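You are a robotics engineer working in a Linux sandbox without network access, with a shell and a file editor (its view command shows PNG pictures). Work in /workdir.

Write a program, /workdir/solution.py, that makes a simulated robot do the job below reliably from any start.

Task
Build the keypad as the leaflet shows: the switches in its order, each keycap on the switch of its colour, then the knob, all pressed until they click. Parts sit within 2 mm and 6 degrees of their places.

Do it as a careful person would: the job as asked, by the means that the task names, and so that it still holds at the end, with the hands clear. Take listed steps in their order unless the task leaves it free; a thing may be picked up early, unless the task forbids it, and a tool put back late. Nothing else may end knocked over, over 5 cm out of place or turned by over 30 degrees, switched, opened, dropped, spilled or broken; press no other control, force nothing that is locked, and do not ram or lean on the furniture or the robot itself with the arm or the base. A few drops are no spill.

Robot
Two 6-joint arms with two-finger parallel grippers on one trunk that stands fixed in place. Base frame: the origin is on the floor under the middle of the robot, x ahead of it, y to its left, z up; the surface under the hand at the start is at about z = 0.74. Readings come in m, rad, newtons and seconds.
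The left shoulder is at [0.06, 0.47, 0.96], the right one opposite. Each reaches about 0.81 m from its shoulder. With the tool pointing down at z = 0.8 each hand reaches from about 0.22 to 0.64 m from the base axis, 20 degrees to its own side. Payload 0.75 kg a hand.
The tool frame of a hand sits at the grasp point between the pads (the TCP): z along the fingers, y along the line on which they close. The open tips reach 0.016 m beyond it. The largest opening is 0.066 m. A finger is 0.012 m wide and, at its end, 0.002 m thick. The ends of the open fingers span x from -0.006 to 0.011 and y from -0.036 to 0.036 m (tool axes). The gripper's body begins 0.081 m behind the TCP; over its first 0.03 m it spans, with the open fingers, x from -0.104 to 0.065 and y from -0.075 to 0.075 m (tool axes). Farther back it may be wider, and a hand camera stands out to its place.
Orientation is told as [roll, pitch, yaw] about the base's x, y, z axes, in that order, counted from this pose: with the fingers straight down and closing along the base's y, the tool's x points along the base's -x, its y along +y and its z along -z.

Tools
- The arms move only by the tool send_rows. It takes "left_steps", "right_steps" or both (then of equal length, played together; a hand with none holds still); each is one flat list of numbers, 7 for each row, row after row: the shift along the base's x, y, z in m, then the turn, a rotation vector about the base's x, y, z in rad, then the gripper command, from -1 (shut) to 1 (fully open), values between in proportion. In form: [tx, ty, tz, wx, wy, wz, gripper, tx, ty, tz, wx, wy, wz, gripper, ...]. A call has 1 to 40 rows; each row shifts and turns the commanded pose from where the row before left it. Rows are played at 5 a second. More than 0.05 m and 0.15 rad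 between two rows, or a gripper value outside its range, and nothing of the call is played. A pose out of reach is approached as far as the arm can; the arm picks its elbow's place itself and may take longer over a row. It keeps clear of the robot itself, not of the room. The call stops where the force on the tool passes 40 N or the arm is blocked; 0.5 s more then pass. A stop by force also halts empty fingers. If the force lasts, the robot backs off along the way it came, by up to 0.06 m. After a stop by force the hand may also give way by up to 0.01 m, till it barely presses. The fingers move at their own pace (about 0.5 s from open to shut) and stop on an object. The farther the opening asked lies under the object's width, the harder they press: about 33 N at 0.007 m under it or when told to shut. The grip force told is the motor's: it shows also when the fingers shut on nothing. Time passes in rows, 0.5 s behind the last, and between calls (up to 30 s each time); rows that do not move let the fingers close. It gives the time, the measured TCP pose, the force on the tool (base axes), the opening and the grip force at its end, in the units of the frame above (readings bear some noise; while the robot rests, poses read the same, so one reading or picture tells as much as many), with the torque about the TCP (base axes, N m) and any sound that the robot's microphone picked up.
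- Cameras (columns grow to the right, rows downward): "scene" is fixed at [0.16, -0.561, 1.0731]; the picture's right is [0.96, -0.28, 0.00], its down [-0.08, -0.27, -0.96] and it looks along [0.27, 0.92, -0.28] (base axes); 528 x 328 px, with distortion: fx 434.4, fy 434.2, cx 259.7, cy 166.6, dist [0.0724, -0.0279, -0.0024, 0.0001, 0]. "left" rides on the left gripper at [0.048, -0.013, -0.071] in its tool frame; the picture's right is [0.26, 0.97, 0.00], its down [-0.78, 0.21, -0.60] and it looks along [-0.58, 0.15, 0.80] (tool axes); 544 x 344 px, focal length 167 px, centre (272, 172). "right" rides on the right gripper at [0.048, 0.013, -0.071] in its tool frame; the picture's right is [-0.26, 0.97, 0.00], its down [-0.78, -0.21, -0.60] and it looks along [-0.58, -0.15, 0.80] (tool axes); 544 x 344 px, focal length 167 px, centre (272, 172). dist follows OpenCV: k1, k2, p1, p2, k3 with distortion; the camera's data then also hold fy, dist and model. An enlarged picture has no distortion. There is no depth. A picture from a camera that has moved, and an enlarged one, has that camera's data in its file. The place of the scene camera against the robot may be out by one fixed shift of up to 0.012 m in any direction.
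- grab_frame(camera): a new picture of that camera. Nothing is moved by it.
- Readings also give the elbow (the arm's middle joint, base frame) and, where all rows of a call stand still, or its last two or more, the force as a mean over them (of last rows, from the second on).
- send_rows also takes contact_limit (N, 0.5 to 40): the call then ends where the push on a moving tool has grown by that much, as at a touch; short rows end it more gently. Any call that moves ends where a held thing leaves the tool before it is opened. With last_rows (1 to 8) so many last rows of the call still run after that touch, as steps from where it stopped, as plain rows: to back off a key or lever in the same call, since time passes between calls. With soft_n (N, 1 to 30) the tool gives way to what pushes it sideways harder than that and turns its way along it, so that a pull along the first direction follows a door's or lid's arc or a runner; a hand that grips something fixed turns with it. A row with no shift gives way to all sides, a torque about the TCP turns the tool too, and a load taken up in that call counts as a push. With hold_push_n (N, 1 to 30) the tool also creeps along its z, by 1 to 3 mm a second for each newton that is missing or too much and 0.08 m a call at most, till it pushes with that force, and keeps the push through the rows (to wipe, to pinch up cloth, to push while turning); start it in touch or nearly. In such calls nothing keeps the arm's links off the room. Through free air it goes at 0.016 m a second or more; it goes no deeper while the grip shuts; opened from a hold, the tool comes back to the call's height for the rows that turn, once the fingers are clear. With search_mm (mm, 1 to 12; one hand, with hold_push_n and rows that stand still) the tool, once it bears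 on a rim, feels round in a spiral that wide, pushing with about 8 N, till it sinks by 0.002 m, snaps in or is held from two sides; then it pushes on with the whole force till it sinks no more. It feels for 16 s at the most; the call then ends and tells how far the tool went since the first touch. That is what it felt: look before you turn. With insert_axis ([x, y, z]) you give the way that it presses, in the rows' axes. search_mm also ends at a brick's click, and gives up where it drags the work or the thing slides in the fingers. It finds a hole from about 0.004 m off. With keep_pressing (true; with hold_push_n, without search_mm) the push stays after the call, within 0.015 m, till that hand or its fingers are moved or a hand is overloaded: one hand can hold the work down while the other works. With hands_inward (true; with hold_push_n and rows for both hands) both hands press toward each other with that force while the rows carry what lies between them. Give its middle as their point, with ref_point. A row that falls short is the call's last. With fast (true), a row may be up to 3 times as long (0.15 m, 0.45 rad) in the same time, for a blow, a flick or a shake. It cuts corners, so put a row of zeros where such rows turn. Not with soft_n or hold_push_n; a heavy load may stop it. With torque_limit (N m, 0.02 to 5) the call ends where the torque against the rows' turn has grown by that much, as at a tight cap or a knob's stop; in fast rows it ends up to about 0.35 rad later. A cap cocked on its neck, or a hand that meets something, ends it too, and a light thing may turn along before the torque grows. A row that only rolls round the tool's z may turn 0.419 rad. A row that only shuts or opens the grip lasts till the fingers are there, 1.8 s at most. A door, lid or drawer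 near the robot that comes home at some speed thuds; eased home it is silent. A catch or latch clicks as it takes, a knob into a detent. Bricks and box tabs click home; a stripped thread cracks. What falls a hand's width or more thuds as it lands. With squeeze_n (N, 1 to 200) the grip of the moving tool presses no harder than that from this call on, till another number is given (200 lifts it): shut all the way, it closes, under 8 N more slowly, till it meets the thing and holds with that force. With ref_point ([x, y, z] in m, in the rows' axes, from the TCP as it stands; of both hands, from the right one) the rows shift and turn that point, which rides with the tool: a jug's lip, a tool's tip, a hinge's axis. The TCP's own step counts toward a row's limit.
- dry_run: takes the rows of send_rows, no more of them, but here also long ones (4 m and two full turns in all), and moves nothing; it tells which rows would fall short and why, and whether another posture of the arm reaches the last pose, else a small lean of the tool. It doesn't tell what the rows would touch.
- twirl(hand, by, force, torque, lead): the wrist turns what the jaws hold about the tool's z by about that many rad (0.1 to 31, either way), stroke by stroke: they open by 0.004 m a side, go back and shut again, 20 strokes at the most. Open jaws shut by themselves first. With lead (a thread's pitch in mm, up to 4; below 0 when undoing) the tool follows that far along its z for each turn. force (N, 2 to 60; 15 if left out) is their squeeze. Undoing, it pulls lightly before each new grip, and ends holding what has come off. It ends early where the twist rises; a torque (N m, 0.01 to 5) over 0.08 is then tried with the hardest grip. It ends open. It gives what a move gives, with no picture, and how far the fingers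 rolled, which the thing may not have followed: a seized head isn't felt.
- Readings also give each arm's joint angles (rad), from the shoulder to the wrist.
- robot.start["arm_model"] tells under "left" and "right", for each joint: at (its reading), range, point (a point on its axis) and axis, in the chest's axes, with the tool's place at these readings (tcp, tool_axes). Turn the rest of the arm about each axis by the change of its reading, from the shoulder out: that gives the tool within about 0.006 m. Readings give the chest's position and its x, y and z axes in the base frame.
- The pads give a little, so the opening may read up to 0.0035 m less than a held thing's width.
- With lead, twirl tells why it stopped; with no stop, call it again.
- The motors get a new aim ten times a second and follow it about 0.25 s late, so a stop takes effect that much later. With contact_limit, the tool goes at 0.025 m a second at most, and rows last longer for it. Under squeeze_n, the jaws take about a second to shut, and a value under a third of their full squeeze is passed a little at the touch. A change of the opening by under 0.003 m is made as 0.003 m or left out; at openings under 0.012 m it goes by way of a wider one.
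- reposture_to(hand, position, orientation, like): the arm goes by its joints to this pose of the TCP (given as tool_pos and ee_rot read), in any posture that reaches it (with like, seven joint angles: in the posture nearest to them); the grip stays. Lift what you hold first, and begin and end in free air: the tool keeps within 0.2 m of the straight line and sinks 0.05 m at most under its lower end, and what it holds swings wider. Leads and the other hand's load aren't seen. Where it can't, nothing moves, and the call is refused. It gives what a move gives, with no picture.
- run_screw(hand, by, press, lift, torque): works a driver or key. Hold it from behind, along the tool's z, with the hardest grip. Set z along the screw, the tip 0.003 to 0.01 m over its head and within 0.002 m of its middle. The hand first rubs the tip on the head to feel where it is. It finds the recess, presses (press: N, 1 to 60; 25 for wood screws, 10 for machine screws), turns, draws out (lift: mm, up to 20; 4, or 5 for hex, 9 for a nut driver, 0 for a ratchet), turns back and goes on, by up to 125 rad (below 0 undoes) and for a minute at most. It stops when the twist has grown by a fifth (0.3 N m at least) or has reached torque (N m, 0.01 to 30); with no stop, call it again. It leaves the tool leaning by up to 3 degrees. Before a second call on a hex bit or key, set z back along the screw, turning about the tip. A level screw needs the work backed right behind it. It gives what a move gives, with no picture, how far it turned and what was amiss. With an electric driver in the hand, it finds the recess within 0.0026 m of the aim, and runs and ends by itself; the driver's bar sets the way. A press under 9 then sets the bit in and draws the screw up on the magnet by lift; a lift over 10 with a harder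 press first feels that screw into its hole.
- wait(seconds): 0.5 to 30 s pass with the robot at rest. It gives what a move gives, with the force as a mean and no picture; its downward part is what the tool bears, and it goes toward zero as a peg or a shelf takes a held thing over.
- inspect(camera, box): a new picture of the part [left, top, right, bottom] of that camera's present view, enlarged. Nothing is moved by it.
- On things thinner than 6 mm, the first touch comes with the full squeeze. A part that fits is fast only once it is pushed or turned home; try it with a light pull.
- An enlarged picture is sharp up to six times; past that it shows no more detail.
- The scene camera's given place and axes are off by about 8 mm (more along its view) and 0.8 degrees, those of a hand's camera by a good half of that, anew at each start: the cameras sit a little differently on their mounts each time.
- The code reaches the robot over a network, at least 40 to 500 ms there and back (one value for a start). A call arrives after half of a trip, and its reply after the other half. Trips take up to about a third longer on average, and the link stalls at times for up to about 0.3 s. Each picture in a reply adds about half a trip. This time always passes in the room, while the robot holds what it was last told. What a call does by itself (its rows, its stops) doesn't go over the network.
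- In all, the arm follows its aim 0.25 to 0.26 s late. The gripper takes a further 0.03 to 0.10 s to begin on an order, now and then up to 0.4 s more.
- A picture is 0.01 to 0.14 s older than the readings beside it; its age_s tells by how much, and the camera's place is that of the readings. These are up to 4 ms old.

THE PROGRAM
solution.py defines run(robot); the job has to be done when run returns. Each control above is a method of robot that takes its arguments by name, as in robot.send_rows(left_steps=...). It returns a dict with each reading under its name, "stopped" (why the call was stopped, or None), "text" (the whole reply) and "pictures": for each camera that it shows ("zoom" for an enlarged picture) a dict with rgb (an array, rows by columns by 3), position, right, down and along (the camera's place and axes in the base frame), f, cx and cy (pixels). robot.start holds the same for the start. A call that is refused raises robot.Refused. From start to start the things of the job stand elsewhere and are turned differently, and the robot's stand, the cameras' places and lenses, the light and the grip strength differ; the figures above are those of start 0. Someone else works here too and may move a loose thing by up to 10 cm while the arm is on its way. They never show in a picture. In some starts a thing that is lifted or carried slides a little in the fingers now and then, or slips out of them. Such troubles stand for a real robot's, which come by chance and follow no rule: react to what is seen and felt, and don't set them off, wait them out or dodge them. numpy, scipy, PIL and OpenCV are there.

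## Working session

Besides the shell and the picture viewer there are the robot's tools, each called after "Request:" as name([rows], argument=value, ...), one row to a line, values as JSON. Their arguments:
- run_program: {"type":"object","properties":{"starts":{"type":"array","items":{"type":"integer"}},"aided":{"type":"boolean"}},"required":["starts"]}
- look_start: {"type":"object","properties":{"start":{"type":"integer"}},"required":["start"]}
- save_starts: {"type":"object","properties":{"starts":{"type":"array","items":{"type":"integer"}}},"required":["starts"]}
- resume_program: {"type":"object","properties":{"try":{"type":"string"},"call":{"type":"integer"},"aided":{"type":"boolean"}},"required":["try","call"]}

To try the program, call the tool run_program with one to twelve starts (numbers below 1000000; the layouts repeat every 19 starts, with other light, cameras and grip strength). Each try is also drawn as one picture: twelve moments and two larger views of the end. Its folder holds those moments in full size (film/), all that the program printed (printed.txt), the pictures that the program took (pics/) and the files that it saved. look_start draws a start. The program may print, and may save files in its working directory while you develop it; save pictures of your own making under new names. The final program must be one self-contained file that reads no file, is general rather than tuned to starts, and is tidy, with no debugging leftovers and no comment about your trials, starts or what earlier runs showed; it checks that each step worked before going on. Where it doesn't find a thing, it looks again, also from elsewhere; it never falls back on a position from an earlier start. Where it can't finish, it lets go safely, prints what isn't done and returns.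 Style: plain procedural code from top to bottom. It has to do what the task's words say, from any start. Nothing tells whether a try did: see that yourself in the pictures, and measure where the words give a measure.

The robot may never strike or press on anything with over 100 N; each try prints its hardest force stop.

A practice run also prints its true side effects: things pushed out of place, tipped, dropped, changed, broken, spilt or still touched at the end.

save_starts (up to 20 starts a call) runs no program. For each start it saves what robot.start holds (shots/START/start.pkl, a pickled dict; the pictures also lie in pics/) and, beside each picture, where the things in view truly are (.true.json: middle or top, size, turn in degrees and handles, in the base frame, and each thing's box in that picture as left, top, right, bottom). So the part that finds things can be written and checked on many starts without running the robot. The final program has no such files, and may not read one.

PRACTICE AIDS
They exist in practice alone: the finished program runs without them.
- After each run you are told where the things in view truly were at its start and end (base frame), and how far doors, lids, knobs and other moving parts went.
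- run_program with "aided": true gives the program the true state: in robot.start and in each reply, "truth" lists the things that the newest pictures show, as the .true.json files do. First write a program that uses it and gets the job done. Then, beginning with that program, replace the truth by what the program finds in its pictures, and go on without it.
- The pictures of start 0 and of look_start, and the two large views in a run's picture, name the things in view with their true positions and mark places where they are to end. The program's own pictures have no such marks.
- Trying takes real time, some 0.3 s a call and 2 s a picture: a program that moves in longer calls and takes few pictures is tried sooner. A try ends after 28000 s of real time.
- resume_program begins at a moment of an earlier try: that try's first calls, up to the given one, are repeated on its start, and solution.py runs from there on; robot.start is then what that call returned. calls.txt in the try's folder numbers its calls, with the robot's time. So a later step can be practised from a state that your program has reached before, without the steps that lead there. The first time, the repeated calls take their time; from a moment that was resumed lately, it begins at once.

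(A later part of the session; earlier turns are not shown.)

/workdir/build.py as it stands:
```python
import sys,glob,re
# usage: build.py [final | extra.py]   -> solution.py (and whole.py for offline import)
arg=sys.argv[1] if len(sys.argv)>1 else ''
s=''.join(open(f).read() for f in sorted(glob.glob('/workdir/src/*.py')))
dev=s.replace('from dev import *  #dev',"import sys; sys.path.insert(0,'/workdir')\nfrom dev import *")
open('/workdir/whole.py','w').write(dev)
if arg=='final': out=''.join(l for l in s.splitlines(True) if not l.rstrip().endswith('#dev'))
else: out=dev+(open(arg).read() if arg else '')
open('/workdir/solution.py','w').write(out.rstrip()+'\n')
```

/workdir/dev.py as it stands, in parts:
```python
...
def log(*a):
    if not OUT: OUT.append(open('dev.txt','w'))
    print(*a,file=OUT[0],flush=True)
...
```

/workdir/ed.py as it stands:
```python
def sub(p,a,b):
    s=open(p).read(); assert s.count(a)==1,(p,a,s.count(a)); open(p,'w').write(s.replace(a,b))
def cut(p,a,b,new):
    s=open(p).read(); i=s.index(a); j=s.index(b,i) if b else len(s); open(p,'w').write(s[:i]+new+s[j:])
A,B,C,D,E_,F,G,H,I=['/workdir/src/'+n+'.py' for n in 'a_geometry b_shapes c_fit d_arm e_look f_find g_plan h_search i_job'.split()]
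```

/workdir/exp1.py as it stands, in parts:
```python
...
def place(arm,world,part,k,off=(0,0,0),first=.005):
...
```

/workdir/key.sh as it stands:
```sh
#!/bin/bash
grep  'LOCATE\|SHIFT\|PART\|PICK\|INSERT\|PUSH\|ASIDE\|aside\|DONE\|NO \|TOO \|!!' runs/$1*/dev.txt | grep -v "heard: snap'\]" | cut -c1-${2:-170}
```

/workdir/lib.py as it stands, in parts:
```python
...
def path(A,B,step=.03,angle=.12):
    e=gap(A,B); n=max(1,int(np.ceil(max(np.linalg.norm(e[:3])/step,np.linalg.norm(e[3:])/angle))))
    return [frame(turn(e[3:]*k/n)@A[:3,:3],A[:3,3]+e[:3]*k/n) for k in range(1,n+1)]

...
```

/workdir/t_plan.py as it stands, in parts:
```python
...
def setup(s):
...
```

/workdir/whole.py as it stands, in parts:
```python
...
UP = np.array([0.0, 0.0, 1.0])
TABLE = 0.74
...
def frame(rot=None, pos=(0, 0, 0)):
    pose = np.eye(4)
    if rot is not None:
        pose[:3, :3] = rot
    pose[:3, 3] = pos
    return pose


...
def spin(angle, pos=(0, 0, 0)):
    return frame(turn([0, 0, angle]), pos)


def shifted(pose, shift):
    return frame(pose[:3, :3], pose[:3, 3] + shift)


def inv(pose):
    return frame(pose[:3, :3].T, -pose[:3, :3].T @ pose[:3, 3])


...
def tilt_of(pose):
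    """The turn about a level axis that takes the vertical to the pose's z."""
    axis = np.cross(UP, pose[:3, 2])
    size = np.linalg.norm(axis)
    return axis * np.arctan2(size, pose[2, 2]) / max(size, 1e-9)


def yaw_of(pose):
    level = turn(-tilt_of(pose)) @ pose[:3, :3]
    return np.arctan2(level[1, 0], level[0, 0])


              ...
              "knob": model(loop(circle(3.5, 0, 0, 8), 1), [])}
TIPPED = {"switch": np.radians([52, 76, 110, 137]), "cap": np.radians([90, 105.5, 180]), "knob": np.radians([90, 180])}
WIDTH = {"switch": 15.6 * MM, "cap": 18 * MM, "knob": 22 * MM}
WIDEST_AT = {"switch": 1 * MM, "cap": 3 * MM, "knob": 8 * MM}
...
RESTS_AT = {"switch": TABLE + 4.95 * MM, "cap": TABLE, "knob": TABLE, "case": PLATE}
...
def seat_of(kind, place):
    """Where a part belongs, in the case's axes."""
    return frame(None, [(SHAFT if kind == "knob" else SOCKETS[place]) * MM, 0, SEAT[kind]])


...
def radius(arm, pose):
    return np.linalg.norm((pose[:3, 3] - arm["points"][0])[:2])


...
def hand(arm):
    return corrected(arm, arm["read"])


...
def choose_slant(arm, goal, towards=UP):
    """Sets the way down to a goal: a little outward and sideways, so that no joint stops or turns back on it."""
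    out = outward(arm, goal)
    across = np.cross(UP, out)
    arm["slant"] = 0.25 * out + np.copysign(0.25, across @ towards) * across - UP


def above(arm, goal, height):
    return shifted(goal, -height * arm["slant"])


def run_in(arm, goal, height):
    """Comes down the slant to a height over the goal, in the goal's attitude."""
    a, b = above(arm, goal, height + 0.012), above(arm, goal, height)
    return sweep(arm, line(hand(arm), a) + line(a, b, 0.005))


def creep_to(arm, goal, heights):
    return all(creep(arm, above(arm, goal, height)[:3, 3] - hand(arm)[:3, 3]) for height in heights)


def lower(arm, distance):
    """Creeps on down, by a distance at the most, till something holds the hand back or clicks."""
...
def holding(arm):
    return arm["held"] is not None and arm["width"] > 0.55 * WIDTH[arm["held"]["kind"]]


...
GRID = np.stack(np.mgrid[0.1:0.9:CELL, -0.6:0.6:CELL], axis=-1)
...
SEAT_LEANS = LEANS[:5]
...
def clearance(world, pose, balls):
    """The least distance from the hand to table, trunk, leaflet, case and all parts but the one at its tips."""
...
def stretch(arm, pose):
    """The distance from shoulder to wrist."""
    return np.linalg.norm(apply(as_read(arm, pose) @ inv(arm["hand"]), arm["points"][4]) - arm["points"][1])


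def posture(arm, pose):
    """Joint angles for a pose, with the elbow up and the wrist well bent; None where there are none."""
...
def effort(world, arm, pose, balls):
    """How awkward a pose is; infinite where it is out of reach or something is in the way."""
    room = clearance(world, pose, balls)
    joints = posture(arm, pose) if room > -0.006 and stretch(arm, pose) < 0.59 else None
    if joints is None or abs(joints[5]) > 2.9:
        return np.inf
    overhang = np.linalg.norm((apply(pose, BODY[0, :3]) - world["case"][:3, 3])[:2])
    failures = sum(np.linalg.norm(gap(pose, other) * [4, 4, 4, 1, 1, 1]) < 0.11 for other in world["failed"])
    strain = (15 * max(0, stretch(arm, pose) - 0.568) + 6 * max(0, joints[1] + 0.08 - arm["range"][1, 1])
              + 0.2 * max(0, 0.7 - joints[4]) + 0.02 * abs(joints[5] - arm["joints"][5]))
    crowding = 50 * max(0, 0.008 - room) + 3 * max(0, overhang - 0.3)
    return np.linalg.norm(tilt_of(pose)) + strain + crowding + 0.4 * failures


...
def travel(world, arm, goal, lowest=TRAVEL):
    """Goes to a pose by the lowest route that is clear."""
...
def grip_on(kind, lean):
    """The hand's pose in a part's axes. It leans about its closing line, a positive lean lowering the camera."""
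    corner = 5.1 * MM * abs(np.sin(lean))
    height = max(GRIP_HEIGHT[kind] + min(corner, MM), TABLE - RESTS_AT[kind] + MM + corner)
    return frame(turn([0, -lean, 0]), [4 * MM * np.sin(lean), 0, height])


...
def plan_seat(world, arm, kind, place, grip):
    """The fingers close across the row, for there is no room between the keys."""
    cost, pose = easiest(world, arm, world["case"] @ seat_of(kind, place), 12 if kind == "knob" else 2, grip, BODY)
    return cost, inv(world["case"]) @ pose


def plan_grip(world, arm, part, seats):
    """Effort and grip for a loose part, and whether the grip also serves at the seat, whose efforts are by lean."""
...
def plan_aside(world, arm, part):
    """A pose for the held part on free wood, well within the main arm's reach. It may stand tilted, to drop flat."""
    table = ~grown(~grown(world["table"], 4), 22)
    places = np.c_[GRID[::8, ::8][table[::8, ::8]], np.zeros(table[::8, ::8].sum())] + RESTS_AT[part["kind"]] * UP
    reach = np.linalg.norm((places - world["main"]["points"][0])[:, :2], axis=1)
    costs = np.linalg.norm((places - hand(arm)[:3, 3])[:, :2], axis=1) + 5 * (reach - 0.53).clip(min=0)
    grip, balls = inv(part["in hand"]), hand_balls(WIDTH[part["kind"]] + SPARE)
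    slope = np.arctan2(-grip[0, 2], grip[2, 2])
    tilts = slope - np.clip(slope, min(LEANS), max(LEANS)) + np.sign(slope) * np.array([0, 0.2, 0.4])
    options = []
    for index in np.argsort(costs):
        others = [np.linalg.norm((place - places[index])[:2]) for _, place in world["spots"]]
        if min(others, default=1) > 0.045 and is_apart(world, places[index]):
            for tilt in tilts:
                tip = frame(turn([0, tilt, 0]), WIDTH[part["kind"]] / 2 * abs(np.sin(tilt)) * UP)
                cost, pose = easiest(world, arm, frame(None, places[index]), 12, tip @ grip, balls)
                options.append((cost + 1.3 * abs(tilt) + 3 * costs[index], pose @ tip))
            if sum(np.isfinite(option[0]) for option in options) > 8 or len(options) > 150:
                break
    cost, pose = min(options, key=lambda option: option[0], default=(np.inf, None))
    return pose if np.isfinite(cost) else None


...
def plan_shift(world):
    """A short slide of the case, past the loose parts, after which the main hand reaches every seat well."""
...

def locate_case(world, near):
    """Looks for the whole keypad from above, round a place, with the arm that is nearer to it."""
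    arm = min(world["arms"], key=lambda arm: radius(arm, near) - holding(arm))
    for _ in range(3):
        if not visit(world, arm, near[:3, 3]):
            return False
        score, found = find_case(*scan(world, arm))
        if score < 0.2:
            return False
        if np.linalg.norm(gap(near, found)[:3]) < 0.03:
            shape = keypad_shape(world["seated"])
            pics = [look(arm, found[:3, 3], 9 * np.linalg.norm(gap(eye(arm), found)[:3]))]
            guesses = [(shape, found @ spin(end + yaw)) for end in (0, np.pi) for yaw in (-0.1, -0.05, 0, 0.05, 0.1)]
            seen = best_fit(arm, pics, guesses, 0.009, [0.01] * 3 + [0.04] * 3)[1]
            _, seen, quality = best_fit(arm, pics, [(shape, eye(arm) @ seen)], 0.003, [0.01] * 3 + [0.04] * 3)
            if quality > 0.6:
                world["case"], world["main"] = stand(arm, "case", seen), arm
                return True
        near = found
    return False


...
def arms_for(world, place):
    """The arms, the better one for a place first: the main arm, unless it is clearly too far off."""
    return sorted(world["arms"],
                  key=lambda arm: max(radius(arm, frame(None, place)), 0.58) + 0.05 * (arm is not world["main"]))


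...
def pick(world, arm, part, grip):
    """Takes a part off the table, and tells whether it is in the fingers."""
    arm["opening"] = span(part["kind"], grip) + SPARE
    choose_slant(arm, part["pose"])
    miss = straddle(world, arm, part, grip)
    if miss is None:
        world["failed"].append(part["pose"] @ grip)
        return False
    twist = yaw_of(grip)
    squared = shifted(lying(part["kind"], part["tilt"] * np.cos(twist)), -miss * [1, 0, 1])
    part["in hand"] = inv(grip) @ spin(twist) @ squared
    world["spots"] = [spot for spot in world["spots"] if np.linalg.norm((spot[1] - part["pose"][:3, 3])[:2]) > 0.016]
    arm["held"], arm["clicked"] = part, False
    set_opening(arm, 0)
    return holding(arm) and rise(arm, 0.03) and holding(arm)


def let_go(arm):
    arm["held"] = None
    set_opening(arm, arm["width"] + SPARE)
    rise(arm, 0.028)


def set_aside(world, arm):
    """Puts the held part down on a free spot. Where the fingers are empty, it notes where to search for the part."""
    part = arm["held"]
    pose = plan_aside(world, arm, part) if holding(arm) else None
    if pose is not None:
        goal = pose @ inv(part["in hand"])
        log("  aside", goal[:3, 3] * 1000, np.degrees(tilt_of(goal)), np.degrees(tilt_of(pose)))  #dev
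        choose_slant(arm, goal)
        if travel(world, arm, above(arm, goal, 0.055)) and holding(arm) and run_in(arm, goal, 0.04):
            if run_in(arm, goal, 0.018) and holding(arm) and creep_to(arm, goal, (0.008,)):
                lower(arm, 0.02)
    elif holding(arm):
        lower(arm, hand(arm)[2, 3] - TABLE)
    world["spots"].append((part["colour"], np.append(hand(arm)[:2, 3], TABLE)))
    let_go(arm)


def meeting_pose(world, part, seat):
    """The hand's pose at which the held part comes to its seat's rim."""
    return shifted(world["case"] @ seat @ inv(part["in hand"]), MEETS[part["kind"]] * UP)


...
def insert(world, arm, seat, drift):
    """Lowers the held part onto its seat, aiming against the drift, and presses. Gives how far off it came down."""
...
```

```bash
cd /workdir && cat > tmp/e3.py <<'E'
import sys; sys.path.insert(0,'/workdir')
from ed import *
sub(B,'''TIPPED = {"switch": np.radians([52, 76, 110, 137]), "cap": np.radians([90, 105.5, 180]), "knob": np.radians([90, 180])}
''','''TIPPED = {"switch": np.radians([52, 76, 90, 110, 137, 180]), "cap": np.radians([90, 105.5, 180]),
          "knob": np.radians([90, 180])}
''')
sub(G,'''    room = clearance(world, pose, balls)
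    joints = posture(arm, pose) if room > -0.006 and stretch(arm, pose) < 0.59 else None
''','''    room = clearance(world, pose, balls) if stretch(arm, pose) < 0.59 else -np.inf
    joints = posture(arm, pose) if room > -0.006 else None
''')
sub(G,''' > 8 or len(options) > 150:''',''' > 8:''')
sub(H,'''def locate_case(world, near):
    """Looks for the whole keypad from above, round a place, with the arm that is nearer to it."""
    arm = min(world["arms"], key=lambda arm: radius(arm, near) - holding(arm))
''','''def workload(world, arm, case):
    """How far an arm has to reach for the case and, counting less, for the loose parts."""
    radii = [radius(arm, frame(None, place)) for _, place in world["spots"]]
    return radius(arm, case) + 0.3 * sum(radii) / max(len(radii), 1)


def locate_case(world, near):
    """Looks for the whole keypad from above, round a place. The arm that does so is the main arm from then on."""
    arm = min(world["arms"], key=lambda arm: workload(world, arm, near) - holding(arm))
''')
cut(I,'def set_aside(world','def meeting_pose(','''def put_down(world, arm, pose):
    """Brings the held part to a pose on the table, and tells whether it got there."""
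    goal = pose @ inv(arm["held"]["in hand"])
    log("  aside", goal[:3, 3] * 1000, np.degrees(tilt_of(goal)), np.degrees(tilt_of(pose)))  #dev
    choose_slant(arm, goal)
    if not (travel(world, arm, above(arm, goal, 0.055)) and holding(arm) and run_in(arm, goal, 0.04)
            and run_in(arm, goal, 0.018) and holding(arm)):
        return False
    if creep_to(arm, goal, (0.008,)):
        lower(arm, 0.02)
    return True


def set_aside(world, arm):
    """Leaves the held part on a free spot or else where it came from, and notes where to look for it again."""
    part = arm["held"]
    if holding(arm):
        for pose in (plan_aside(world, arm, part), part["taken at"]):
            if pose is not None and holding(arm) and put_down(world, arm, pose):
                break
    world["spots"].append((part["colour"], np.append(hand(arm)[:2, 3], TABLE)))
    let_go(arm)


''')
sub(I,'''    part["in hand"] = inv(grip) @ spin(twist) @ squared
''','''    part["in hand"] = inv(grip) @ spin(twist) @ squared
    part["taken at"] = hand(arm) @ part["in hand"]
''')
E
python3 tmp/e3.py && python3 build.py && cat > tmp/t_chain.py <<'E'
import sys,time; sys.path.insert(0,'/workdir')
from t_plan import *
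for s in (map(int,sys.argv[1:]) if sys.argv[1:] else range(19)):
  for flip in (0,1):
    w,parts=setup(s)
    arms=sorted(w['arms'],key=lambda a:workload(w,a,w['case']))
    if flip and radius(arms[1],w['case'])>.63: continue
    w['main']=arms[flip]
    w['table']=(GRID[...,0]>.2)&(GRID[...,0]<.8)&(np.abs(GRID[...,1])<.45)
    worst=max(min(plan_seat(w,w['main'],k,pl,grip_on(k,l))[0] for l in SEAT_LEANS) for k,pl in [('switch',0),('switch',4),('knob',0)])
    sh=plan_shift(w) if worst>.5 else None
    if sh is not None: w['case']=shifted(w['case'],sh)
    out=[]; tm=0
    for p in sorted(parts,key=lambda p:['switch','cap','knob'].index(p['kind'])):
        p['tilt']=0; place=0 if p['kind']=='knob' else w['order'].index(p['colour']); chain=''; second=False
        for _ in range(6):
            seats={l:plan_seat(w,w['main'],p['kind'],place,grip_on(p['kind'],l))[0] for l in SEAT_LEANS}
            arm=arms_for(w,p['pose'][:3,3])[second]
            cost,grip,once=plan_grip(w,arm,p,seats)
            second=not np.isfinite(cost) and not second
            if not np.isfinite(cost): chain+='x'; continue
            w['spots']=[q for q in w['spots'] if np.linalg.norm((q[1]-p['pose'][:3,3])[:2])>.016]
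            if once: chain+='D'; break
            p['in hand']=inv(grip)@spin(yaw_of(grip)); keep_read=arm['read']; arm['read']=shifted(p['pose']@grip,.03*UP)
            t=time.time(); pose=plan_aside(w,arm,p); tm=max(tm,time.time()-t); arm['read']=keep_read
            if pose is None: chain+='!'
            else: chain+=arm['name'][0]; p['pose']=spin(yaw_of(pose),[*pose[:2,3],RESTS_AT[p['kind']]])
            w['spots'].append((p['colour'],np.append(p['pose'][:2,3],TABLE)))
        out.append(chain)
    print(s,w['main']['name'],'flip' if flip else '',sh,' '.join(out),round(tm,1),flush=True)
E
python3 tmp/t_chain.py
```

```text
0 left  None D D D D rD D D D D D D 0.2Traceback (most recent call last):
  File "/workdir/tmp/t_chain.py", line 25, in <module>
    t=time.time(); pose=plan_aside(w,arm,p); tm=max(tm,time.time()-t); arm['read']=keep_read
                        ~~~~~~~~~~^^^^^^^^^
  File "/workdir/whole.py", line 948, in plan_aside
    if min(others, default=1) > 0.045 and is_apart(world, places[index]):
                                          ~~~~~~~~^^^^^^^^^^^^^^^^^^^^^^
  File "/workdir/whole.py", line 963, in is_apart
    and box_distance(apply(inv(world["leaflet"]), point), (-0.21, 0, -1), (0.21, 0.2, 1))[0] > 0.08)
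                           ~~~^^^^^^^^^^^^^^^^^^
  File "/workdir/whole.py", line 43, in inv
    return frame(pose[:3, :3].T, -pose[:3, :3].T @ pose[:3, 3])
                 ~~~~^^^^^^^^
TypeError: 'NoneType' object is not subscriptable
```

```bash
cd /workdir && sed -i "s/^    arms=sorted/    if w['leaflet'] is None: w['leaflet']=spin(-np.pi\/2,[.9,0,TABLE])\n    arms=sorted/" tmp/t_chain.py && python3 tmp/t_chain.py
```

```text
0 left  None D D D D rD D D D D D D 0.2
1 left  None D D rD D D D D D D lD D 0.2
2 left  None lD D rD D rD D D D D lD D 0.2
3 left  None D rD D D rD D D D D D D 0.2
3 right flip [-0.07 -0.09  0.  ] lD D lD lD D lD lD lD lD lD lD 0.4
4 left  [0.04 0.01 0.  ] D D D D D D D D D D D 0
4 right flip [ 0.04 -0.02  0.  ] D lD D lD lD lD lD lD lD lD D 0.2
5 left  [-0.04  0.04  0.  ] D D D D rD rD D D D lD D 0.2
6 left  None D D D D D D D D D lD D 0.1
7 left  None D D rD rD D D D D D D D 0.2
8 left  None rD D D D rD D D D D D D 0.2
9 left  None lD rD D D D D D D D D D 0.2
10 left  None D D D D lD D D D D D D 0.1
11 left  None D rD D D D D D D D lD D 0.1
12 left  None D D rD D rD D D D D D D 0.2
12 right flip None lD lD D lD rD lD lD lD lD lD D 0.5
13 right  None D D rD D D D D D D D 0.2
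14 left  None D D D D D D D D D D D 0
15 left  None D D D D D lD D D D D D 0.2
16 left  None D D D D D D D D D D D 0
17 right  None lD rD D D D D D D D D rD 0.1
18 left  None D D D D D D D D D D D 0
```

```bash
cd /workdir && cat exp_res.py; grep -n "32[0-9]\.[0-9]" runs/039_start229/calls.txt | cut -c1-150; ls shots | tr '\n' ' '
```

```text
_run = run
def run(robot):
    if "arm_model" not in robot.start:
        import pickle, os
        log("keys", list(robot.start))
        s = pickle.load(open("/workdir/shots/247/start.pkl", "rb"))
        class R:
            def __getattr__(self, k): return getattr(robot, k)
        r = R(); r.start = {**s, **robot.start}
        if "left_tool_pos" not in robot.start: r.start.update(robot.wait(seconds=0.5))
        return _run(r)
    _run(robot)
223:223 323.7 s send_rows
224:224 324.9 s send_rows
225:225 327.0 s send_rows
226:226 328.6 s send_rows
227:227 328.7 s inspect
228:228 329.0 s inspect
0 1 10 11 12 13 14 15 16 17 18 2 247 263 3 4 5 6 7 8 9 
```

Request:
save_starts(starts=[229])

```text
shots/229: start.pkl, pics/000_scene.true.json, pics/000_right.true.json, pics/000_left.true.json
```

```bash
cd /workdir && sed 's#shots/247#shots/229#' exp_res.py > exp_res2.py && cat >> exp_res2.py <<'E'

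PRE = [("switch", 0), ("switch", 1)]
_find, _install = find_keypad, install
def find_keypad(world):
    if not world["seated"]: world["seated"] += [(k, seat_of(k, p)) for k, p in PRE]
    return _find(world)
def install(world, kind, colour, place):
    if len(world["seated"]) >= 4: return False
    return (kind, place) in PRE or _install(world, kind, colour, place)
E
python3 build.py exp_res2.py
```

```text
(no output)
```

Request:
resume_program(try="039_start229", call=226)

```text
start 229: the program ran to its end; ended at 673 s after 217 calls; force stops 0; side effects: none; picture: runs/041_start229/film.png
truly, at the start (base frame, m): keypad case middle [0.478, 0.172, 0.756], turned 177.0 degrees; green key switch middle [0.421, 0.045, 0.748], turned -179.0 degrees; green keycap middle [0.363, 0.046, 0.746], turned -147.0 degrees; red key switch middle [0.393, 0.107, 0.748], turned 50.0 degrees; red keycap middle [0.369, 0.249, 0.746], turned 123.0 degrees; white key switch middle [0.406, -0.126, 0.748], turned 168.0 degrees; white keycap middle [0.438, -0.002, 0.746], turned -63.0 degrees; blue key switch middle [0.292, 0.03, 0.748], turned -98.0 degrees; blue keycap middle [0.33, 0.145, 0.746], turned -49.0 degrees; yellow key switch middle [0.402, -0.015, 0.748], turned 177.0 degrees; yellow keycap middle [0.531, 0.024, 0.746], turned -180.0 degrees; keypad knob middle [0.418, 0.349, 0.748], turned -135.0 degrees; keypad leaflet middle [0.71, 0.109, 0.873], turned -89.0 degrees
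truly, at the end (base frame, m): keypad case middle [0.478, 0.173, 0.756], turned 177.0 degrees; green key switch middle [0.533, 0.169, 0.762], turned -3.0 degrees; green keycap middle [0.363, 0.046, 0.746], turned -147.0 degrees; red key switch middle [0.514, 0.17, 0.762], turned 87.0 degrees; red keycap middle [0.369, 0.249, 0.746], turned 123.0 degrees; white key switch middle [0.495, 0.171, 0.762], turned -3.0 degrees; white keycap middle [0.438, -0.002, 0.746], turned -63.0 degrees; blue key switch middle [0.476, 0.171, 0.762], turned -93.0 degrees; blue keycap middle [0.33, 0.145, 0.746], turned -49.0 degrees; yellow key switch middle [0.402, -0.015, 0.748], turned 177.0 degrees; yellow keycap middle [0.531, 0.024, 0.746], turned -180.0 degrees; keypad knob middle [0.418, 0.349, 0.748], turned -135.0 degrees; speaker volume knob middle [0.625, -0.495, 0.91], turned to 0.0 degrees (shut 0.0, open 270.0)
truly, parts that move: speaker volume knob turns from 0 (shut) to 270 (open) degrees: 0 at the start, 0 to 0 on the way, 0 at the end
Not done: yellow switch, green cap, red cap, white cap, blue cap, yellow cap, black knob.
```

```bash
cd /workdir && ./key.sh 041_start229 150; python3 build.py && cp -r src tmp/src_042
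```

```text
DONE 2
DONE 2
LOCATE white switch
  PART white switch [449.38  58.55] 51 tilt 90
PICK left relay lean 0.26 twist 180 cost 3.86 radius 0.567 tipped 1.57
ASIDE True True
  aside [420.    86.56 750.15] [-29.79   0.     0.  ] [45.31 -0.    0.  ]
LOCATE white switch
  PART white switch [427.2   82.83] 1 tilt 110
PICK left relay lean 0.26 twist 180 cost 4.61 radius 0.534 tipped 1.92
LOCATE white switch
  PART white switch [488.85  37.94] 35 tilt 110
PICK left relay lean 0.13 twist 0 cost 5.51 radius 0.609 tipped 1.92
ASIDE True True
  aside [437.26 104.73 750.9 ] [ 19.19 -33.25   0.  ] [-39.53  68.47   0.  ]
LOCATE white switch
  PART white switch [428.52 103.88] 30 tilt 76
PICK left relay lean 0.39 twist 0 cost 2.75 radius 0.52 tipped 1.33
ASIDE True True
  aside [421.23 104.71 745.83] [ 19.19 -33.25   0.  ] [-7.63 13.22  0.  ]
LOCATE white switch
  PART white switch [413.7  104.58] 29 tilt 0
PICK left direct lean 0.0 twist -90 cost 0.0 radius 0.509 tipped 0
  INSERT switch False [ 1.03 -0.95 -0.05 -0.34  0.31 -0.13]
  PUSH True [-0.93  2.47  6.3   0.41 -1.43  0.42]
DONE 3
LOCATE blue switch
  PART blue switch [296.72  34.51] 80 tilt 0
PICK left direct lean 0.0 twist 0 cost 0.02 radius 0.496 tipped 0
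  INSERT switch True [ 0.95 -0.75 -1.09  0.03 -1.05 -0.25]
DONE 4
```

Request:
run_program(starts=[285,286,287,289,290,292,294,296,297,298,300,302])

```text
start 285: the program ran to its end; ended at 897 s after 682 calls; force stops 1, the hardest at 46 N; side effects: none; picture: runs/042_start285/film.png
truly, at the start (base frame, m): keypad case middle [0.396, 0.113, 0.756], turned -94.0 degrees; green key switch middle [0.438, 0.294, 0.748], turned -66.0 degrees; green keycap middle [0.453, 0.225, 0.746], turned -94.0 degrees; red key switch middle [0.333, 0.227, 0.748], turned 85.0 degrees; red keycap middle [0.308, 0.416, 0.746], turned -62.0 degrees; white key switch middle [0.465, 0.118, 0.748], turned 155.0 degrees; white keycap middle [0.523, 0.367, 0.746], turned -74.0 degrees; blue key switch middle [0.385, 0.219, 0.748], turned 118.0 degrees; blue keycap middle [0.335, 0.294, 0.746], turned 16.0 degrees; yellow key switch middle [0.469, -0.069, 0.748], turned -143.0 degrees; yellow keycap middle [0.285, 0.26, 0.746], turned 0.0 degrees; keypad knob middle [0.476, 0.178, 0.748], turned 121.0 degrees; keypad leaflet middle [0.711, 0.221, 0.873], turned -78.0 degrees
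truly, at the end (base frame, m): keypad case middle [0.394, 0.116, 0.756], turned -94.0 degrees; green key switch middle [0.4, 0.171, 0.762], turned -94.0 degrees; green keycap middle [0.4, 0.171, 0.772], turned 175.0 degrees; red keycap middle [0.398, 0.152, 0.772], turned -94.0 degrees; white key switch middle [0.397, 0.133, 0.762], turned 86.0 degrees; white keycap middle [0.397, 0.133, 0.772], turned -3.0 degrees; blue key switch middle [0.396, 0.114, 0.762], turned 86.0 degrees; blue keycap middle [0.396, 0.114, 0.772], turned -3.0 degrees; yellow key switch middle [0.395, 0.095, 0.762], turned 176.0 degrees; yellow keycap middle [0.395, 0.095, 0.772], turned -4.0 degrees; keypad knob middle [0.392, 0.06, 0.769], turned 115.0 degrees; speaker volume knob middle [0.625, -0.445, 0.91], turned to 0.0 degrees (shut 0.0, open 270.0)
truly, parts that move: speaker volume knob turns from 0 (shut) to 270 (open) degrees: 0 at the start, 0 to 0 on the way, 0 at the end
The keypad is built.

start 286: the program ran to its end; ended at 787 s after 612 calls; force stops 0; side effects: none; picture: runs/042_start286/film.png
truly, at the start (base frame, m): keypad case middle [0.478, 0.172, 0.756], turned 177.0 degrees; green key switch middle [0.421, 0.045, 0.748], turned -179.0 degrees; green keycap middle [0.363, 0.046, 0.746], turned -147.0 degrees; red key switch middle [0.393, 0.107, 0.748], turned 50.0 degrees; red keycap middle [0.369, 0.249, 0.746], turned 123.0 degrees; white key switch middle [0.406, -0.126, 0.748], turned 168.0 degrees; white keycap middle [0.438, -0.002, 0.746], turned -63.0 degrees; blue key switch middle [0.292, 0.03, 0.748], turned -98.0 degrees; blue keycap middle [0.33, 0.145, 0.746], turned -49.0 degrees; yellow key switch middle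 [0.402, -0.015, 0.748], turned 177.0 degrees; yellow keycap middle [0.531, 0.024, 0.746], turned -180.0 degrees; keypad knob middle [0.418, 0.349, 0.748], turned -135.0 degrees
truly, at the end (base frame, m): keypad case middle [0.477, 0.173, 0.756], turned 175.0 degrees; green key switch middle [0.531, 0.167, 0.762], turned -5.0 degrees; green keycap middle [0.531, 0.167, 0.772], turned 86.0 degrees; red key switch middle [0.512, 0.168, 0.762], turned 85.0 degrees; red keycap middle [0.512, 0.168, 0.772], turned 175.0 degrees; white key switch middle [0.493, 0.17, 0.762], turned 175.0 degrees; white keycap middle [0.493, 0.17, 0.772], turned 175.0 degrees; blue key switch middle [0.474, 0.172, 0.762], turned -95.0 degrees; blue keycap middle [0.474, 0.172, 0.772], turned -5.0 degrees; yellow key switch middle [0.455, 0.173, 0.762], turned 175.0 degrees; yellow keycap middle [0.455, 0.173, 0.772], turned 85.0 degrees; keypad knob middle [0.421, 0.176, 0.769], turned -148.0 degrees; speaker volume knob middle [0.625, -0.495, 0.91], turned to 0.0 degrees (shut 0.0, open 270.0)
truly, parts that move: speaker volume knob turns from 0 (shut) to 270 (open) degrees: 0 at the start, 0 to 0 on the way, 0 at the end
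The keypad is built.

start 287: the program ran to its end; ended at 1152 s after 644 calls; force stops 0; side effects: none; picture: runs/042_start287/film.png
truly, at the start (base frame, m): keypad case middle [0.545, 0.136, 0.756], turned -94.0 degrees; green key switch middle [0.654, 0.187, 0.748], turned -97.0 degrees; green keycap middle [0.454, 0.09, 0.746], turned 120.0 degrees; red key switch middle [0.398, 0.046, 0.748], turned -35.0 degrees; red keycap middle [0.513, 0.25, 0.746], turned -10.0 degrees; white key switch middle [0.554, -0.105, 0.748], turned -66.0 degrees; white keycap middle [0.655, 0.262, 0.746], turned -2.0 degrees; blue key switch middle [0.439, -0.017, 0.748], turned -29.0 degrees; blue keycap middle [0.494, 0.341, 0.746], turned 59.0 degrees; yellow key switch middle [0.365, -0.096, 0.748], turned -5.0 degrees; yellow keycap middle [0.58, -0.009, 0.746], turned 76.0 degrees; keypad knob middle [0.411, 0.305, 0.748], turned 140.0 degrees
truly, at the end (base frame, m): keypad case middle [0.546, 0.135, 0.756], turned -92.0 degrees; green key switch middle [0.55, 0.19, 0.762], turned -2.0 degrees; green keycap middle [0.55, 0.19, 0.772], turned -92.0 degrees; red key switch middle [0.549, 0.171, 0.762], turned 88.0 degrees; red keycap middle [0.549, 0.171, 0.772], turned 88.0 degrees; white keycap middle [0.549, 0.152, 0.772], turned -93.0 degrees; blue key switch middle [0.548, 0.133, 0.762], turned -92.0 degrees; blue keycap middle [0.548, 0.133, 0.772], turned 177.0 degrees; yellow key switch middle [0.547, 0.114, 0.762], turned 87.0 degrees; yellow keycap middle [0.547, 0.114, 0.772], turned -92.0 degrees; keypad knob middle [0.546, 0.079, 0.769], turned -77.0 degrees
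The keypad is built.

start 289: the program ran to its end; ended at 655 s after 546 calls; force stops 0; side effects: none; picture: runs/042_start289/film.png
truly, at the start (base frame, m): keypad case middle [0.237, 0.037, 0.756], turned 87.0 degrees; green key switch middle [0.23, -0.077, 0.748], turned -166.0 degrees; green keycap middle [0.449, 0.266, 0.746], turned 75.0 degrees; red key switch middle [0.398, 0.185, 0.748], turned -36.0 degrees; red keycap middle [0.318, 0.156, 0.746], turned -53.0 degrees; white key switch middle [0.336, 0.053, 0.748], turned -85.0 degrees; white keycap middle [0.288, 0.369, 0.746], turned 161.0 degrees; blue key switch middle [0.332, 0.214, 0.748], turned 105.0 degrees; blue keycap middle [0.264, 0.313, 0.746], turned -103.0 degrees; yellow key switch middle [0.456, 0.093, 0.748], turned 72.0 degrees; yellow keycap middle [0.348, 0.108, 0.746], turned -47.0 degrees; keypad knob middle [0.32, 0.012, 0.748], turned 66.0 degrees; keypad leaflet middle [0.622, 0.106, 0.873], turned -102.0 degrees
truly, at the end (base frame, m): keypad case middle [0.276, 0.039, 0.756], turned 87.0 degrees; green key switch middle [0.271, -0.016, 0.762], turned -93.0 degrees; green keycap middle [0.271, -0.016, 0.772], turned 86.0 degrees; red key switch middle [0.272, 0.003, 0.762], turned -93.0 degrees; red keycap middle [0.272, 0.003, 0.772], turned -93.0 degrees; white key switch middle [0.273, 0.022, 0.762], turned -93.0 degrees; white keycap middle [0.273, 0.022, 0.772], turned 178.0 degrees; blue key switch middle [0.274, 0.041, 0.762], turned 87.0 degrees; blue keycap middle [0.274, 0.041, 0.772], turned 177.0 degrees; yellow key switch middle [0.275, 0.06, 0.762], turned 177.0 degrees; yellow keycap middle [0.275, 0.06, 0.772], turned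 -93.0 degrees; keypad knob middle [0.32, 0.012, 0.748], turned 66.0 degrees; speaker volume knob middle [0.525, -0.495, 0.91], turned to 0.0 degrees (shut 0.0, open 270.0); black speaker middle [0.522, -0.545, 0.825], turned -93.0 degrees
truly, parts that move: speaker volume knob turns from 0 (shut) to 270 (open) degrees: 0 at the start, 0 to 0 on the way, 0 at the end
Not done: black knob.

start 290: the program ran to its end; ended at 944 s after 709 calls; force stops 0; side effects: none; picture: runs/042_start290/film.png
truly, at the start (base frame, m): keypad case middle [0.45, 0.027, 0.756], turned -167.0 degrees; green key switch middle [0.403, 0.313, 0.748], turned 174.0 degrees; green keycap middle [0.541, -0.073, 0.746], turned 164.0 degrees; red key switch middle [0.422, 0.127, 0.748], turned -14.0 degrees; red keycap middle [0.506, 0.242, 0.746], turned -4.0 degrees; white key switch middle [0.336, -0.004, 0.748], turned -128.0 degrees; white keycap middle [0.503, 0.109, 0.746], turned -77.0 degrees; blue key switch middle [0.321, -0.068, 0.748], turned -126.0 degrees; blue keycap middle [0.475, 0.153, 0.746], turned 140.0 degrees; yellow key switch middle [0.479, -0.052, 0.748], turned 97.0 degrees; yellow keycap middle [0.621, 0.019, 0.746], turned 165.0 degrees; keypad knob middle [0.447, 0.22, 0.748], turned -92.0 degrees
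truly, at the end (base frame, m): keypad case middle [0.431, 0.035, 0.756], turned -168.0 degrees; green key switch middle [0.485, 0.044, 0.762], turned 12.0 degrees; green keycap middle [0.485, 0.044, 0.772], turned 102.0 degrees; red key switch middle [0.466, 0.041, 0.762], turned 12.0 degrees; red keycap middle [0.466, 0.041, 0.772], turned -168.0 degrees; white key switch middle [0.448, 0.037, 0.762], turned -168.0 degrees; white keycap middle [0.448, 0.037, 0.772], turned 13.0 degrees; blue keycap middle [0.429, 0.033, 0.772], turned 12.0 degrees; yellow key switch middle [0.41, 0.029, 0.762], turned -168.0 degrees; yellow keycap middle [0.41, 0.029, 0.773], turned -76.0 degrees; keypad knob middle [0.376, 0.022, 0.769], turned -106.0 degrees
The keypad is built.

start 292: the program ran to its end; ended at 785 s after 601 calls; force stops 0; side effects: none; picture: runs/042_start292/film.png
truly, at the start (base frame, m): keypad case middle [0.456, 0.06, 0.756], turned -113.0 degrees; green key switch middle [0.279, 0.039, 0.748], turned 92.0 degrees; green keycap middle [0.357, 0.047, 0.746], turned 91.0 degrees; red key switch middle [0.311, -0.004, 0.748], turned -169.0 degrees; red keycap middle [0.434, 0.342, 0.746], turned 66.0 degrees; white key switch middle [0.476, -0.054, 0.748], turned -9.0 degrees; white keycap middle [0.532, 0.194, 0.746], turned -55.0 degrees; blue key switch middle [0.457, -0.133, 0.748], turned -166.0 degrees; blue keycap middle [0.423, 0.21, 0.746], turned 158.0 degrees; yellow key switch middle [0.346, 0.136, 0.748], turned -55.0 degrees; yellow keycap middle [0.296, 0.173, 0.746], turned 92.0 degrees; keypad knob middle [0.344, 0.176, 0.748], turned 94.0 degrees; keypad leaflet middle [0.715, 0.12, 0.873], turned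 -81.0 degrees
truly, at the end (base frame, m): keypad case middle [0.453, 0.064, 0.756], turned -112.0 degrees; green keycap middle [0.475, 0.115, 0.772], turned 67.0 degrees; red keycap middle [0.468, 0.097, 0.772], turned -22.0 degrees; white key switch middle [0.461, 0.079, 0.762], turned -21.0 degrees; white keycap middle [0.461, 0.079, 0.772], turned 158.0 degrees; blue keycap middle [0.454, 0.061, 0.772], turned -113.0 degrees; yellow key switch middle [0.447, 0.044, 0.762], turned 68.0 degrees; yellow keycap middle [0.447, 0.044, 0.772], turned -113.0 degrees; keypad knob middle [0.434, 0.011, 0.769], turned -61.0 degrees
truly, parts that move: speaker volume knob turns from 0 (shut) to 270 (open) degrees: 0 at the start, 0 to 0 on the way, 0 at the end
The keypad is built.

start 294: the program ran to its end; ended at 1012 s after 712 calls; force stops 0; side effects: none; picture: runs/042_start294/film.png
truly, at the start (base frame, m): keypad case middle [0.455, 0.181, 0.756], turned -175.0 degrees; green key switch middle [0.526, 0.017, 0.748], turned 88.0 degrees; green keycap middle [0.408, -0.009, 0.746], turned -136.0 degrees; red key switch middle [0.415, -0.103, 0.748], turned 157.0 degrees; red keycap middle [0.437, 0.06, 0.746], turned -150.0 degrees; white key switch middle [0.331, -0.052, 0.748], turned -33.0 degrees; white keycap middle [0.306, 0.308, 0.746], turned 123.0 degrees; blue key switch middle [0.383, 0.257, 0.748], turned -145.0 degrees; blue keycap middle [0.341, 0.141, 0.746], turned -66.0 degrees; yellow key switch middle [0.372, 0.039, 0.748], turned 157.0 degrees; yellow keycap middle [0.523, 0.273, 0.746], turned -76.0 degrees; keypad knob middle [0.344, 0.353, 0.748], turned -40.0 degrees; keypad leaflet middle [0.701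, 0.194, 0.873], turned -96.0 degrees
truly, at the end (base frame, m): keypad case middle [0.453, 0.181, 0.756], turned -176.0 degrees; green key switch middle [0.508, 0.183, 0.762], turned 4.0 degrees; green keycap middle [0.508, 0.183, 0.772], turned -85.0 degrees; red keycap middle [0.489, 0.181, 0.772], turned -86.0 degrees; white keycap middle [0.47, 0.18, 0.772], turned -176.0 degrees; blue key switch middle [0.451, 0.178, 0.762], turned -86.0 degrees; blue keycap middle [0.451, 0.178, 0.772], turned 4.0 degrees; yellow key switch middle [0.432, 0.177, 0.762], turned -176.0 degrees; yellow keycap middle [0.432, 0.177, 0.772], turned -86.0 degrees; keypad knob middle [0.397, 0.175, 0.769], turned -49.0 degrees
truly, parts that move: speaker volume knob turns from 0 (shut) to 270 (open) degrees: 0 at the start, 0 to 0 on the way, 0 at the end
The keypad is built.

start 296: the program ran to its end; ended at 759 s after 655 calls; force stops 0; side effects: none; picture: runs/042_start296/film.png
truly, at the start (base frame, m): keypad case middle [0.537, 0.192, 0.756], turned -78.0 degrees; green key switch middle [0.425, 0.252, 0.748], turned 83.0 degrees; green keycap middle [0.317, 0.224, 0.746], turned 59.0 degrees; red key switch middle [0.576, -0.051, 0.748], turned 2.0 degrees; red keycap middle [0.393, 0.434, 0.746], turned 22.0 degrees; white key switch middle [0.37, 0.154, 0.748], turned 57.0 degrees; white keycap middle [0.47, 0.22, 0.746], turned -90.0 degrees; blue key switch middle [0.518, 0.331, 0.748], turned 96.0 degrees; blue keycap middle [0.445, 0.151, 0.746], turned -123.0 degrees; yellow key switch middle [0.42, 0.047, 0.748], turned -37.0 degrees; yellow keycap middle [0.556, -0.01, 0.746], turned 121.0 degrees; keypad knob middle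 [0.562, 0.386, 0.748], turned 153.0 degrees
truly, at the end (base frame, m): keypad case middle [0.535, 0.193, 0.756], turned -79.0 degrees; green key switch middle [0.526, 0.248, 0.762], turned 11.0 degrees; green keycap middle [0.526, 0.248, 0.772], turned 11.0 degrees; red key switch middle [0.53, 0.229, 0.762], turned 11.0 degrees; red keycap middle [0.53, 0.229, 0.772], turned -79.0 degrees; white key switch middle [0.534, 0.21, 0.762], turned 11.0 degrees; white keycap middle [0.534, 0.21, 0.772], turned -169.0 degrees; blue key switch middle [0.538, 0.192, 0.762], turned 11.0 degrees; blue keycap middle [0.538, 0.192, 0.772], turned -168.0 degrees; yellow key switch middle [0.541, 0.173, 0.762], turned 101.0 degrees; yellow keycap middle [0.541, 0.173, 0.772], turned -168.0 degrees; keypad knob middle [0.548, 0.139, 0.769], turned 61.0 degrees
The keypad is built.

start 297: the program ran to its end; ended at 805 s after 642 calls; force stops 0; side effects: none; picture: runs/042_start297/film.png
truly, at the start (base frame, m): keypad case middle [0.346, -0.006, 0.756], turned -176.0 degrees; green key switch middle [0.452, 0.165, 0.748], turned 137.0 degrees; green keycap middle [0.367, 0.426, 0.746], turned 110.0 degrees; red key switch middle [0.323, 0.163, 0.748], turned -132.0 degrees; red keycap middle [0.402, 0.18, 0.746], turned 81.0 degrees; white key switch middle [0.411, -0.072, 0.748], turned 127.0 degrees; white keycap middle [0.529, 0.22, 0.746], turned -158.0 degrees; blue key switch middle [0.285, 0.261, 0.748], turned 5.0 degrees; blue keycap middle [0.265, 0.204, 0.746], turned -137.0 degrees; yellow key switch middle [0.573, -0.073, 0.748], turned 35.0 degrees; yellow keycap middle [0.542, 0.32, 0.746], turned -111.0 degrees; keypad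 knob middle [0.492, 0.005, 0.748], turned -136.0 degrees
truly, at the end (base frame, m): keypad case middle [0.347, -0.008, 0.756], turned -177.0 degrees; green key switch middle [0.402, -0.007, 0.762], turned 3.0 degrees; green keycap middle [0.402, -0.007, 0.772], turned 5.0 degrees; red key switch middle [0.383, -0.008, 0.762], turned 93.0 degrees; red keycap middle [0.383, -0.008, 0.772], turned -87.0 degrees; white key switch middle [0.364, -0.01, 0.762], turned -87.0 degrees; white keycap middle [0.364, -0.01, 0.772], turned 94.0 degrees; blue key switch middle [0.345, -0.011, 0.762], turned -87.0 degrees; blue keycap middle [0.345, -0.011, 0.772], turned -87.0 degrees; yellow key switch middle [0.326, -0.012, 0.762], turned 93.0 degrees; yellow keycap middle [0.325, -0.012, 0.773], turned -177.0 degrees; keypad knob middle [0.291, -0.014, 0.769], turned -154.0 degrees; speaker volume knob middle [0.625, -0.495, 0.91], turned to 0.0 degrees (shut 0.0, open 270.0)
truly, parts that move: speaker volume knob turns from 0 (shut) to 270 (open) degrees: 0 at the start, 0 to 0 on the way, 0 at the end
The keypad is built.

start 298: the program ran to its end; ended at 735 s after 565 calls; force stops 1, the hardest at 40 N; side effects: none; picture: runs/042_start298/film.png
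truly, at the start (base frame, m): keypad case middle [0.402, -0.124, 0.756], turned 28.0 degrees; green key switch middle [0.326, -0.261, 0.748], turned -65.0 degrees; green keycap middle [0.316, -0.023, 0.746], turned -103.0 degrees; red key switch middle [0.425, -0.209, 0.748], turned -169.0 degrees; red keycap middle [0.384, 0.018, 0.746], turned -12.0 degrees; white key switch middle [0.507, -0.01, 0.748], turned 51.0 degrees; white keycap middle [0.242, -0.065, 0.746], turned 139.0 degrees; blue key switch middle [0.212, -0.274, 0.748], turned -153.0 degrees; blue keycap middle [0.255, -0.167, 0.746], turned -95.0 degrees; yellow key switch middle [0.287, -0.325, 0.748], turned -47.0 degrees; yellow keycap middle [0.548, -0.193, 0.746], turned 136.0 degrees; keypad knob middle [0.303, -0.078, 0.748], turned -7.0 degrees; keypad leaflet middle [0.601, -0.354, 0.873], turned -139.0 degrees
truly, at the end (base frame, m): keypad case middle [0.4, -0.126, 0.756], turned 28.0 degrees; green keycap middle [0.35, -0.15, 0.772], turned -152.0 degrees; red key switch middle [0.367, -0.141, 0.762], turned -152.0 degrees; red keycap middle [0.367, -0.141, 0.772], turned 118.0 degrees; white key switch middle [0.384, -0.132, 0.762], turned 28.0 degrees; white keycap middle [0.384, -0.132, 0.772], turned -152.0 degrees; blue key switch middle [0.4, -0.123, 0.762], turned -152.0 degrees; blue keycap middle [0.255, -0.167, 0.746], turned -95.0 degrees; yellow key switch middle [0.417, -0.114, 0.762], turned -62.0 degrees; yellow keycap middle [0.548, -0.193, 0.746], turned 136.0 degrees; keypad knob middle [0.303, -0.078, 0.748], turned -7.0 degrees; keypad leaflet middle [0.601, -0.354, 0.873], turned -139.0 degrees
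Not done: blue cap, yellow cap, black knob.

start 300: the program ran to its end; ended at 712 s after 594 calls; force stops 0; side effects: none; picture: runs/042_start300/film.png
truly, at the start (base frame, m): keypad case middle [0.434, 0.066, 0.756], turned -90.0 degrees; green key switch middle [0.491, 0.237, 0.748], turned 75.0 degrees; green keycap middle [0.525, -0.003, 0.746], turned 130.0 degrees; red key switch middle [0.313, 0.073, 0.748], turned -21.0 degrees; red keycap middle [0.36, 0.17, 0.746], turned -50.0 degrees; white key switch middle [0.363, 0.08, 0.748], turned 130.0 degrees; white keycap middle [0.294, -0.066, 0.746], turned -100.0 degrees; blue key switch middle [0.287, -0.026, 0.748], turned 34.0 degrees; blue keycap middle [0.366, 0.126, 0.746], turned -113.0 degrees; yellow key switch middle [0.514, 0.141, 0.748], turned -61.0 degrees; yellow keycap middle [0.417, 0.191, 0.746], turned 119.0 degrees; keypad knob middle [0.512, 0.087, 0.748], turned -55.0 degrees; keypad leaflet middle [0.691, 0.177, 0.873], turned -88.0 degrees
truly, at the end (base frame, m): keypad case middle [0.432, 0.067, 0.756], turned -90.0 degrees; green key switch middle [0.434, 0.122, 0.762], turned 0.0 degrees; green keycap middle [0.434, 0.122, 0.772], turned -179.0 degrees; red key switch middle [0.434, 0.103, 0.762], turned -90.0 degrees; red keycap middle [0.434, 0.103, 0.772], turned -90.0 degrees; white key switch middle [0.434, 0.084, 0.762], turned 91.0 degrees; white keycap middle [0.434, 0.084, 0.772], turned -90.0 degrees; blue key switch middle [0.434, 0.065, 0.762], turned 0.0 degrees; blue keycap middle [0.434, 0.065, 0.772], turned -179.0 degrees; yellow key switch middle [0.434, 0.045, 0.762], turned 90.0 degrees; yellow keycap middle [0.434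, 0.045, 0.772], turned -89.0 degrees; keypad knob middle [0.434, 0.011, 0.769], turned -70.0 degrees; speaker volume knob middle [0.625, -0.495, 0.91], turned to 0.0 degrees (shut 0.0, open 270.0)
truly, parts that move: speaker volume knob turns from 0 (shut) to 270 (open) degrees: 0 at the start, 0 to 0 on the way, 0 at the end
The keypad is built.

start 302: the program ran to its end; ended at 642 s after 568 calls; force stops 0; side effects: none; picture: runs/042_start302/film.png
truly, at the start (base frame, m): keypad case middle [0.432, -0.124, 0.756], turned -122.0 degrees; green key switch middle [0.487, 0.044, 0.748], turned -120.0 degrees; green keycap middle [0.473, -0.245, 0.746], turned -96.0 degrees; red key switch middle [0.607, -0.182, 0.748], turned -146.0 degrees; red keycap middle [0.272, -0.166, 0.746], turned 26.0 degrees; white key switch middle [0.364, -0.22, 0.748], turned 13.0 degrees; white keycap middle [0.348, -0.011, 0.746], turned 104.0 degrees; blue key switch middle [0.297, -0.134, 0.748], turned -169.0 degrees; blue keycap middle [0.503, -0.212, 0.746], turned 131.0 degrees; yellow key switch middle [0.412, 0.034, 0.748], turned 9.0 degrees; yellow keycap middle [0.488, -0.014, 0.746], turned 48.0 degrees; keypad knob middle [0.586, -0.016, 0.748], turned -120.0 degrees; keypad leaflet middle [0.683, -0.294, 0.873], turned -132.0 degrees
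truly, at the end (base frame, m): keypad case middle [0.428, -0.125, 0.756], turned -122.0 degrees; green key switch middle [0.46, -0.08, 0.762], turned -122.0 degrees; green keycap middle [0.46, -0.08, 0.772], turned -123.0 degrees; red keycap middle [0.449, -0.096, 0.772], turned 58.0 degrees; white key switch middle [0.439, -0.112, 0.762], turned 58.0 degrees; white keycap middle [0.439, -0.112, 0.772], turned 148.0 degrees; blue key switch middle [0.429, -0.128, 0.762], turned -122.0 degrees; blue keycap middle [0.429, -0.128, 0.772], turned 148.0 degrees; yellow key switch middle [0.419, -0.144, 0.762], turned -123.0 degrees; yellow keycap middle [0.419, -0.144, 0.772], turned 58.0 degrees; keypad knob middle [0.4, -0.173, 0.769], turned -75.0 degrees
The keypad is built.
```

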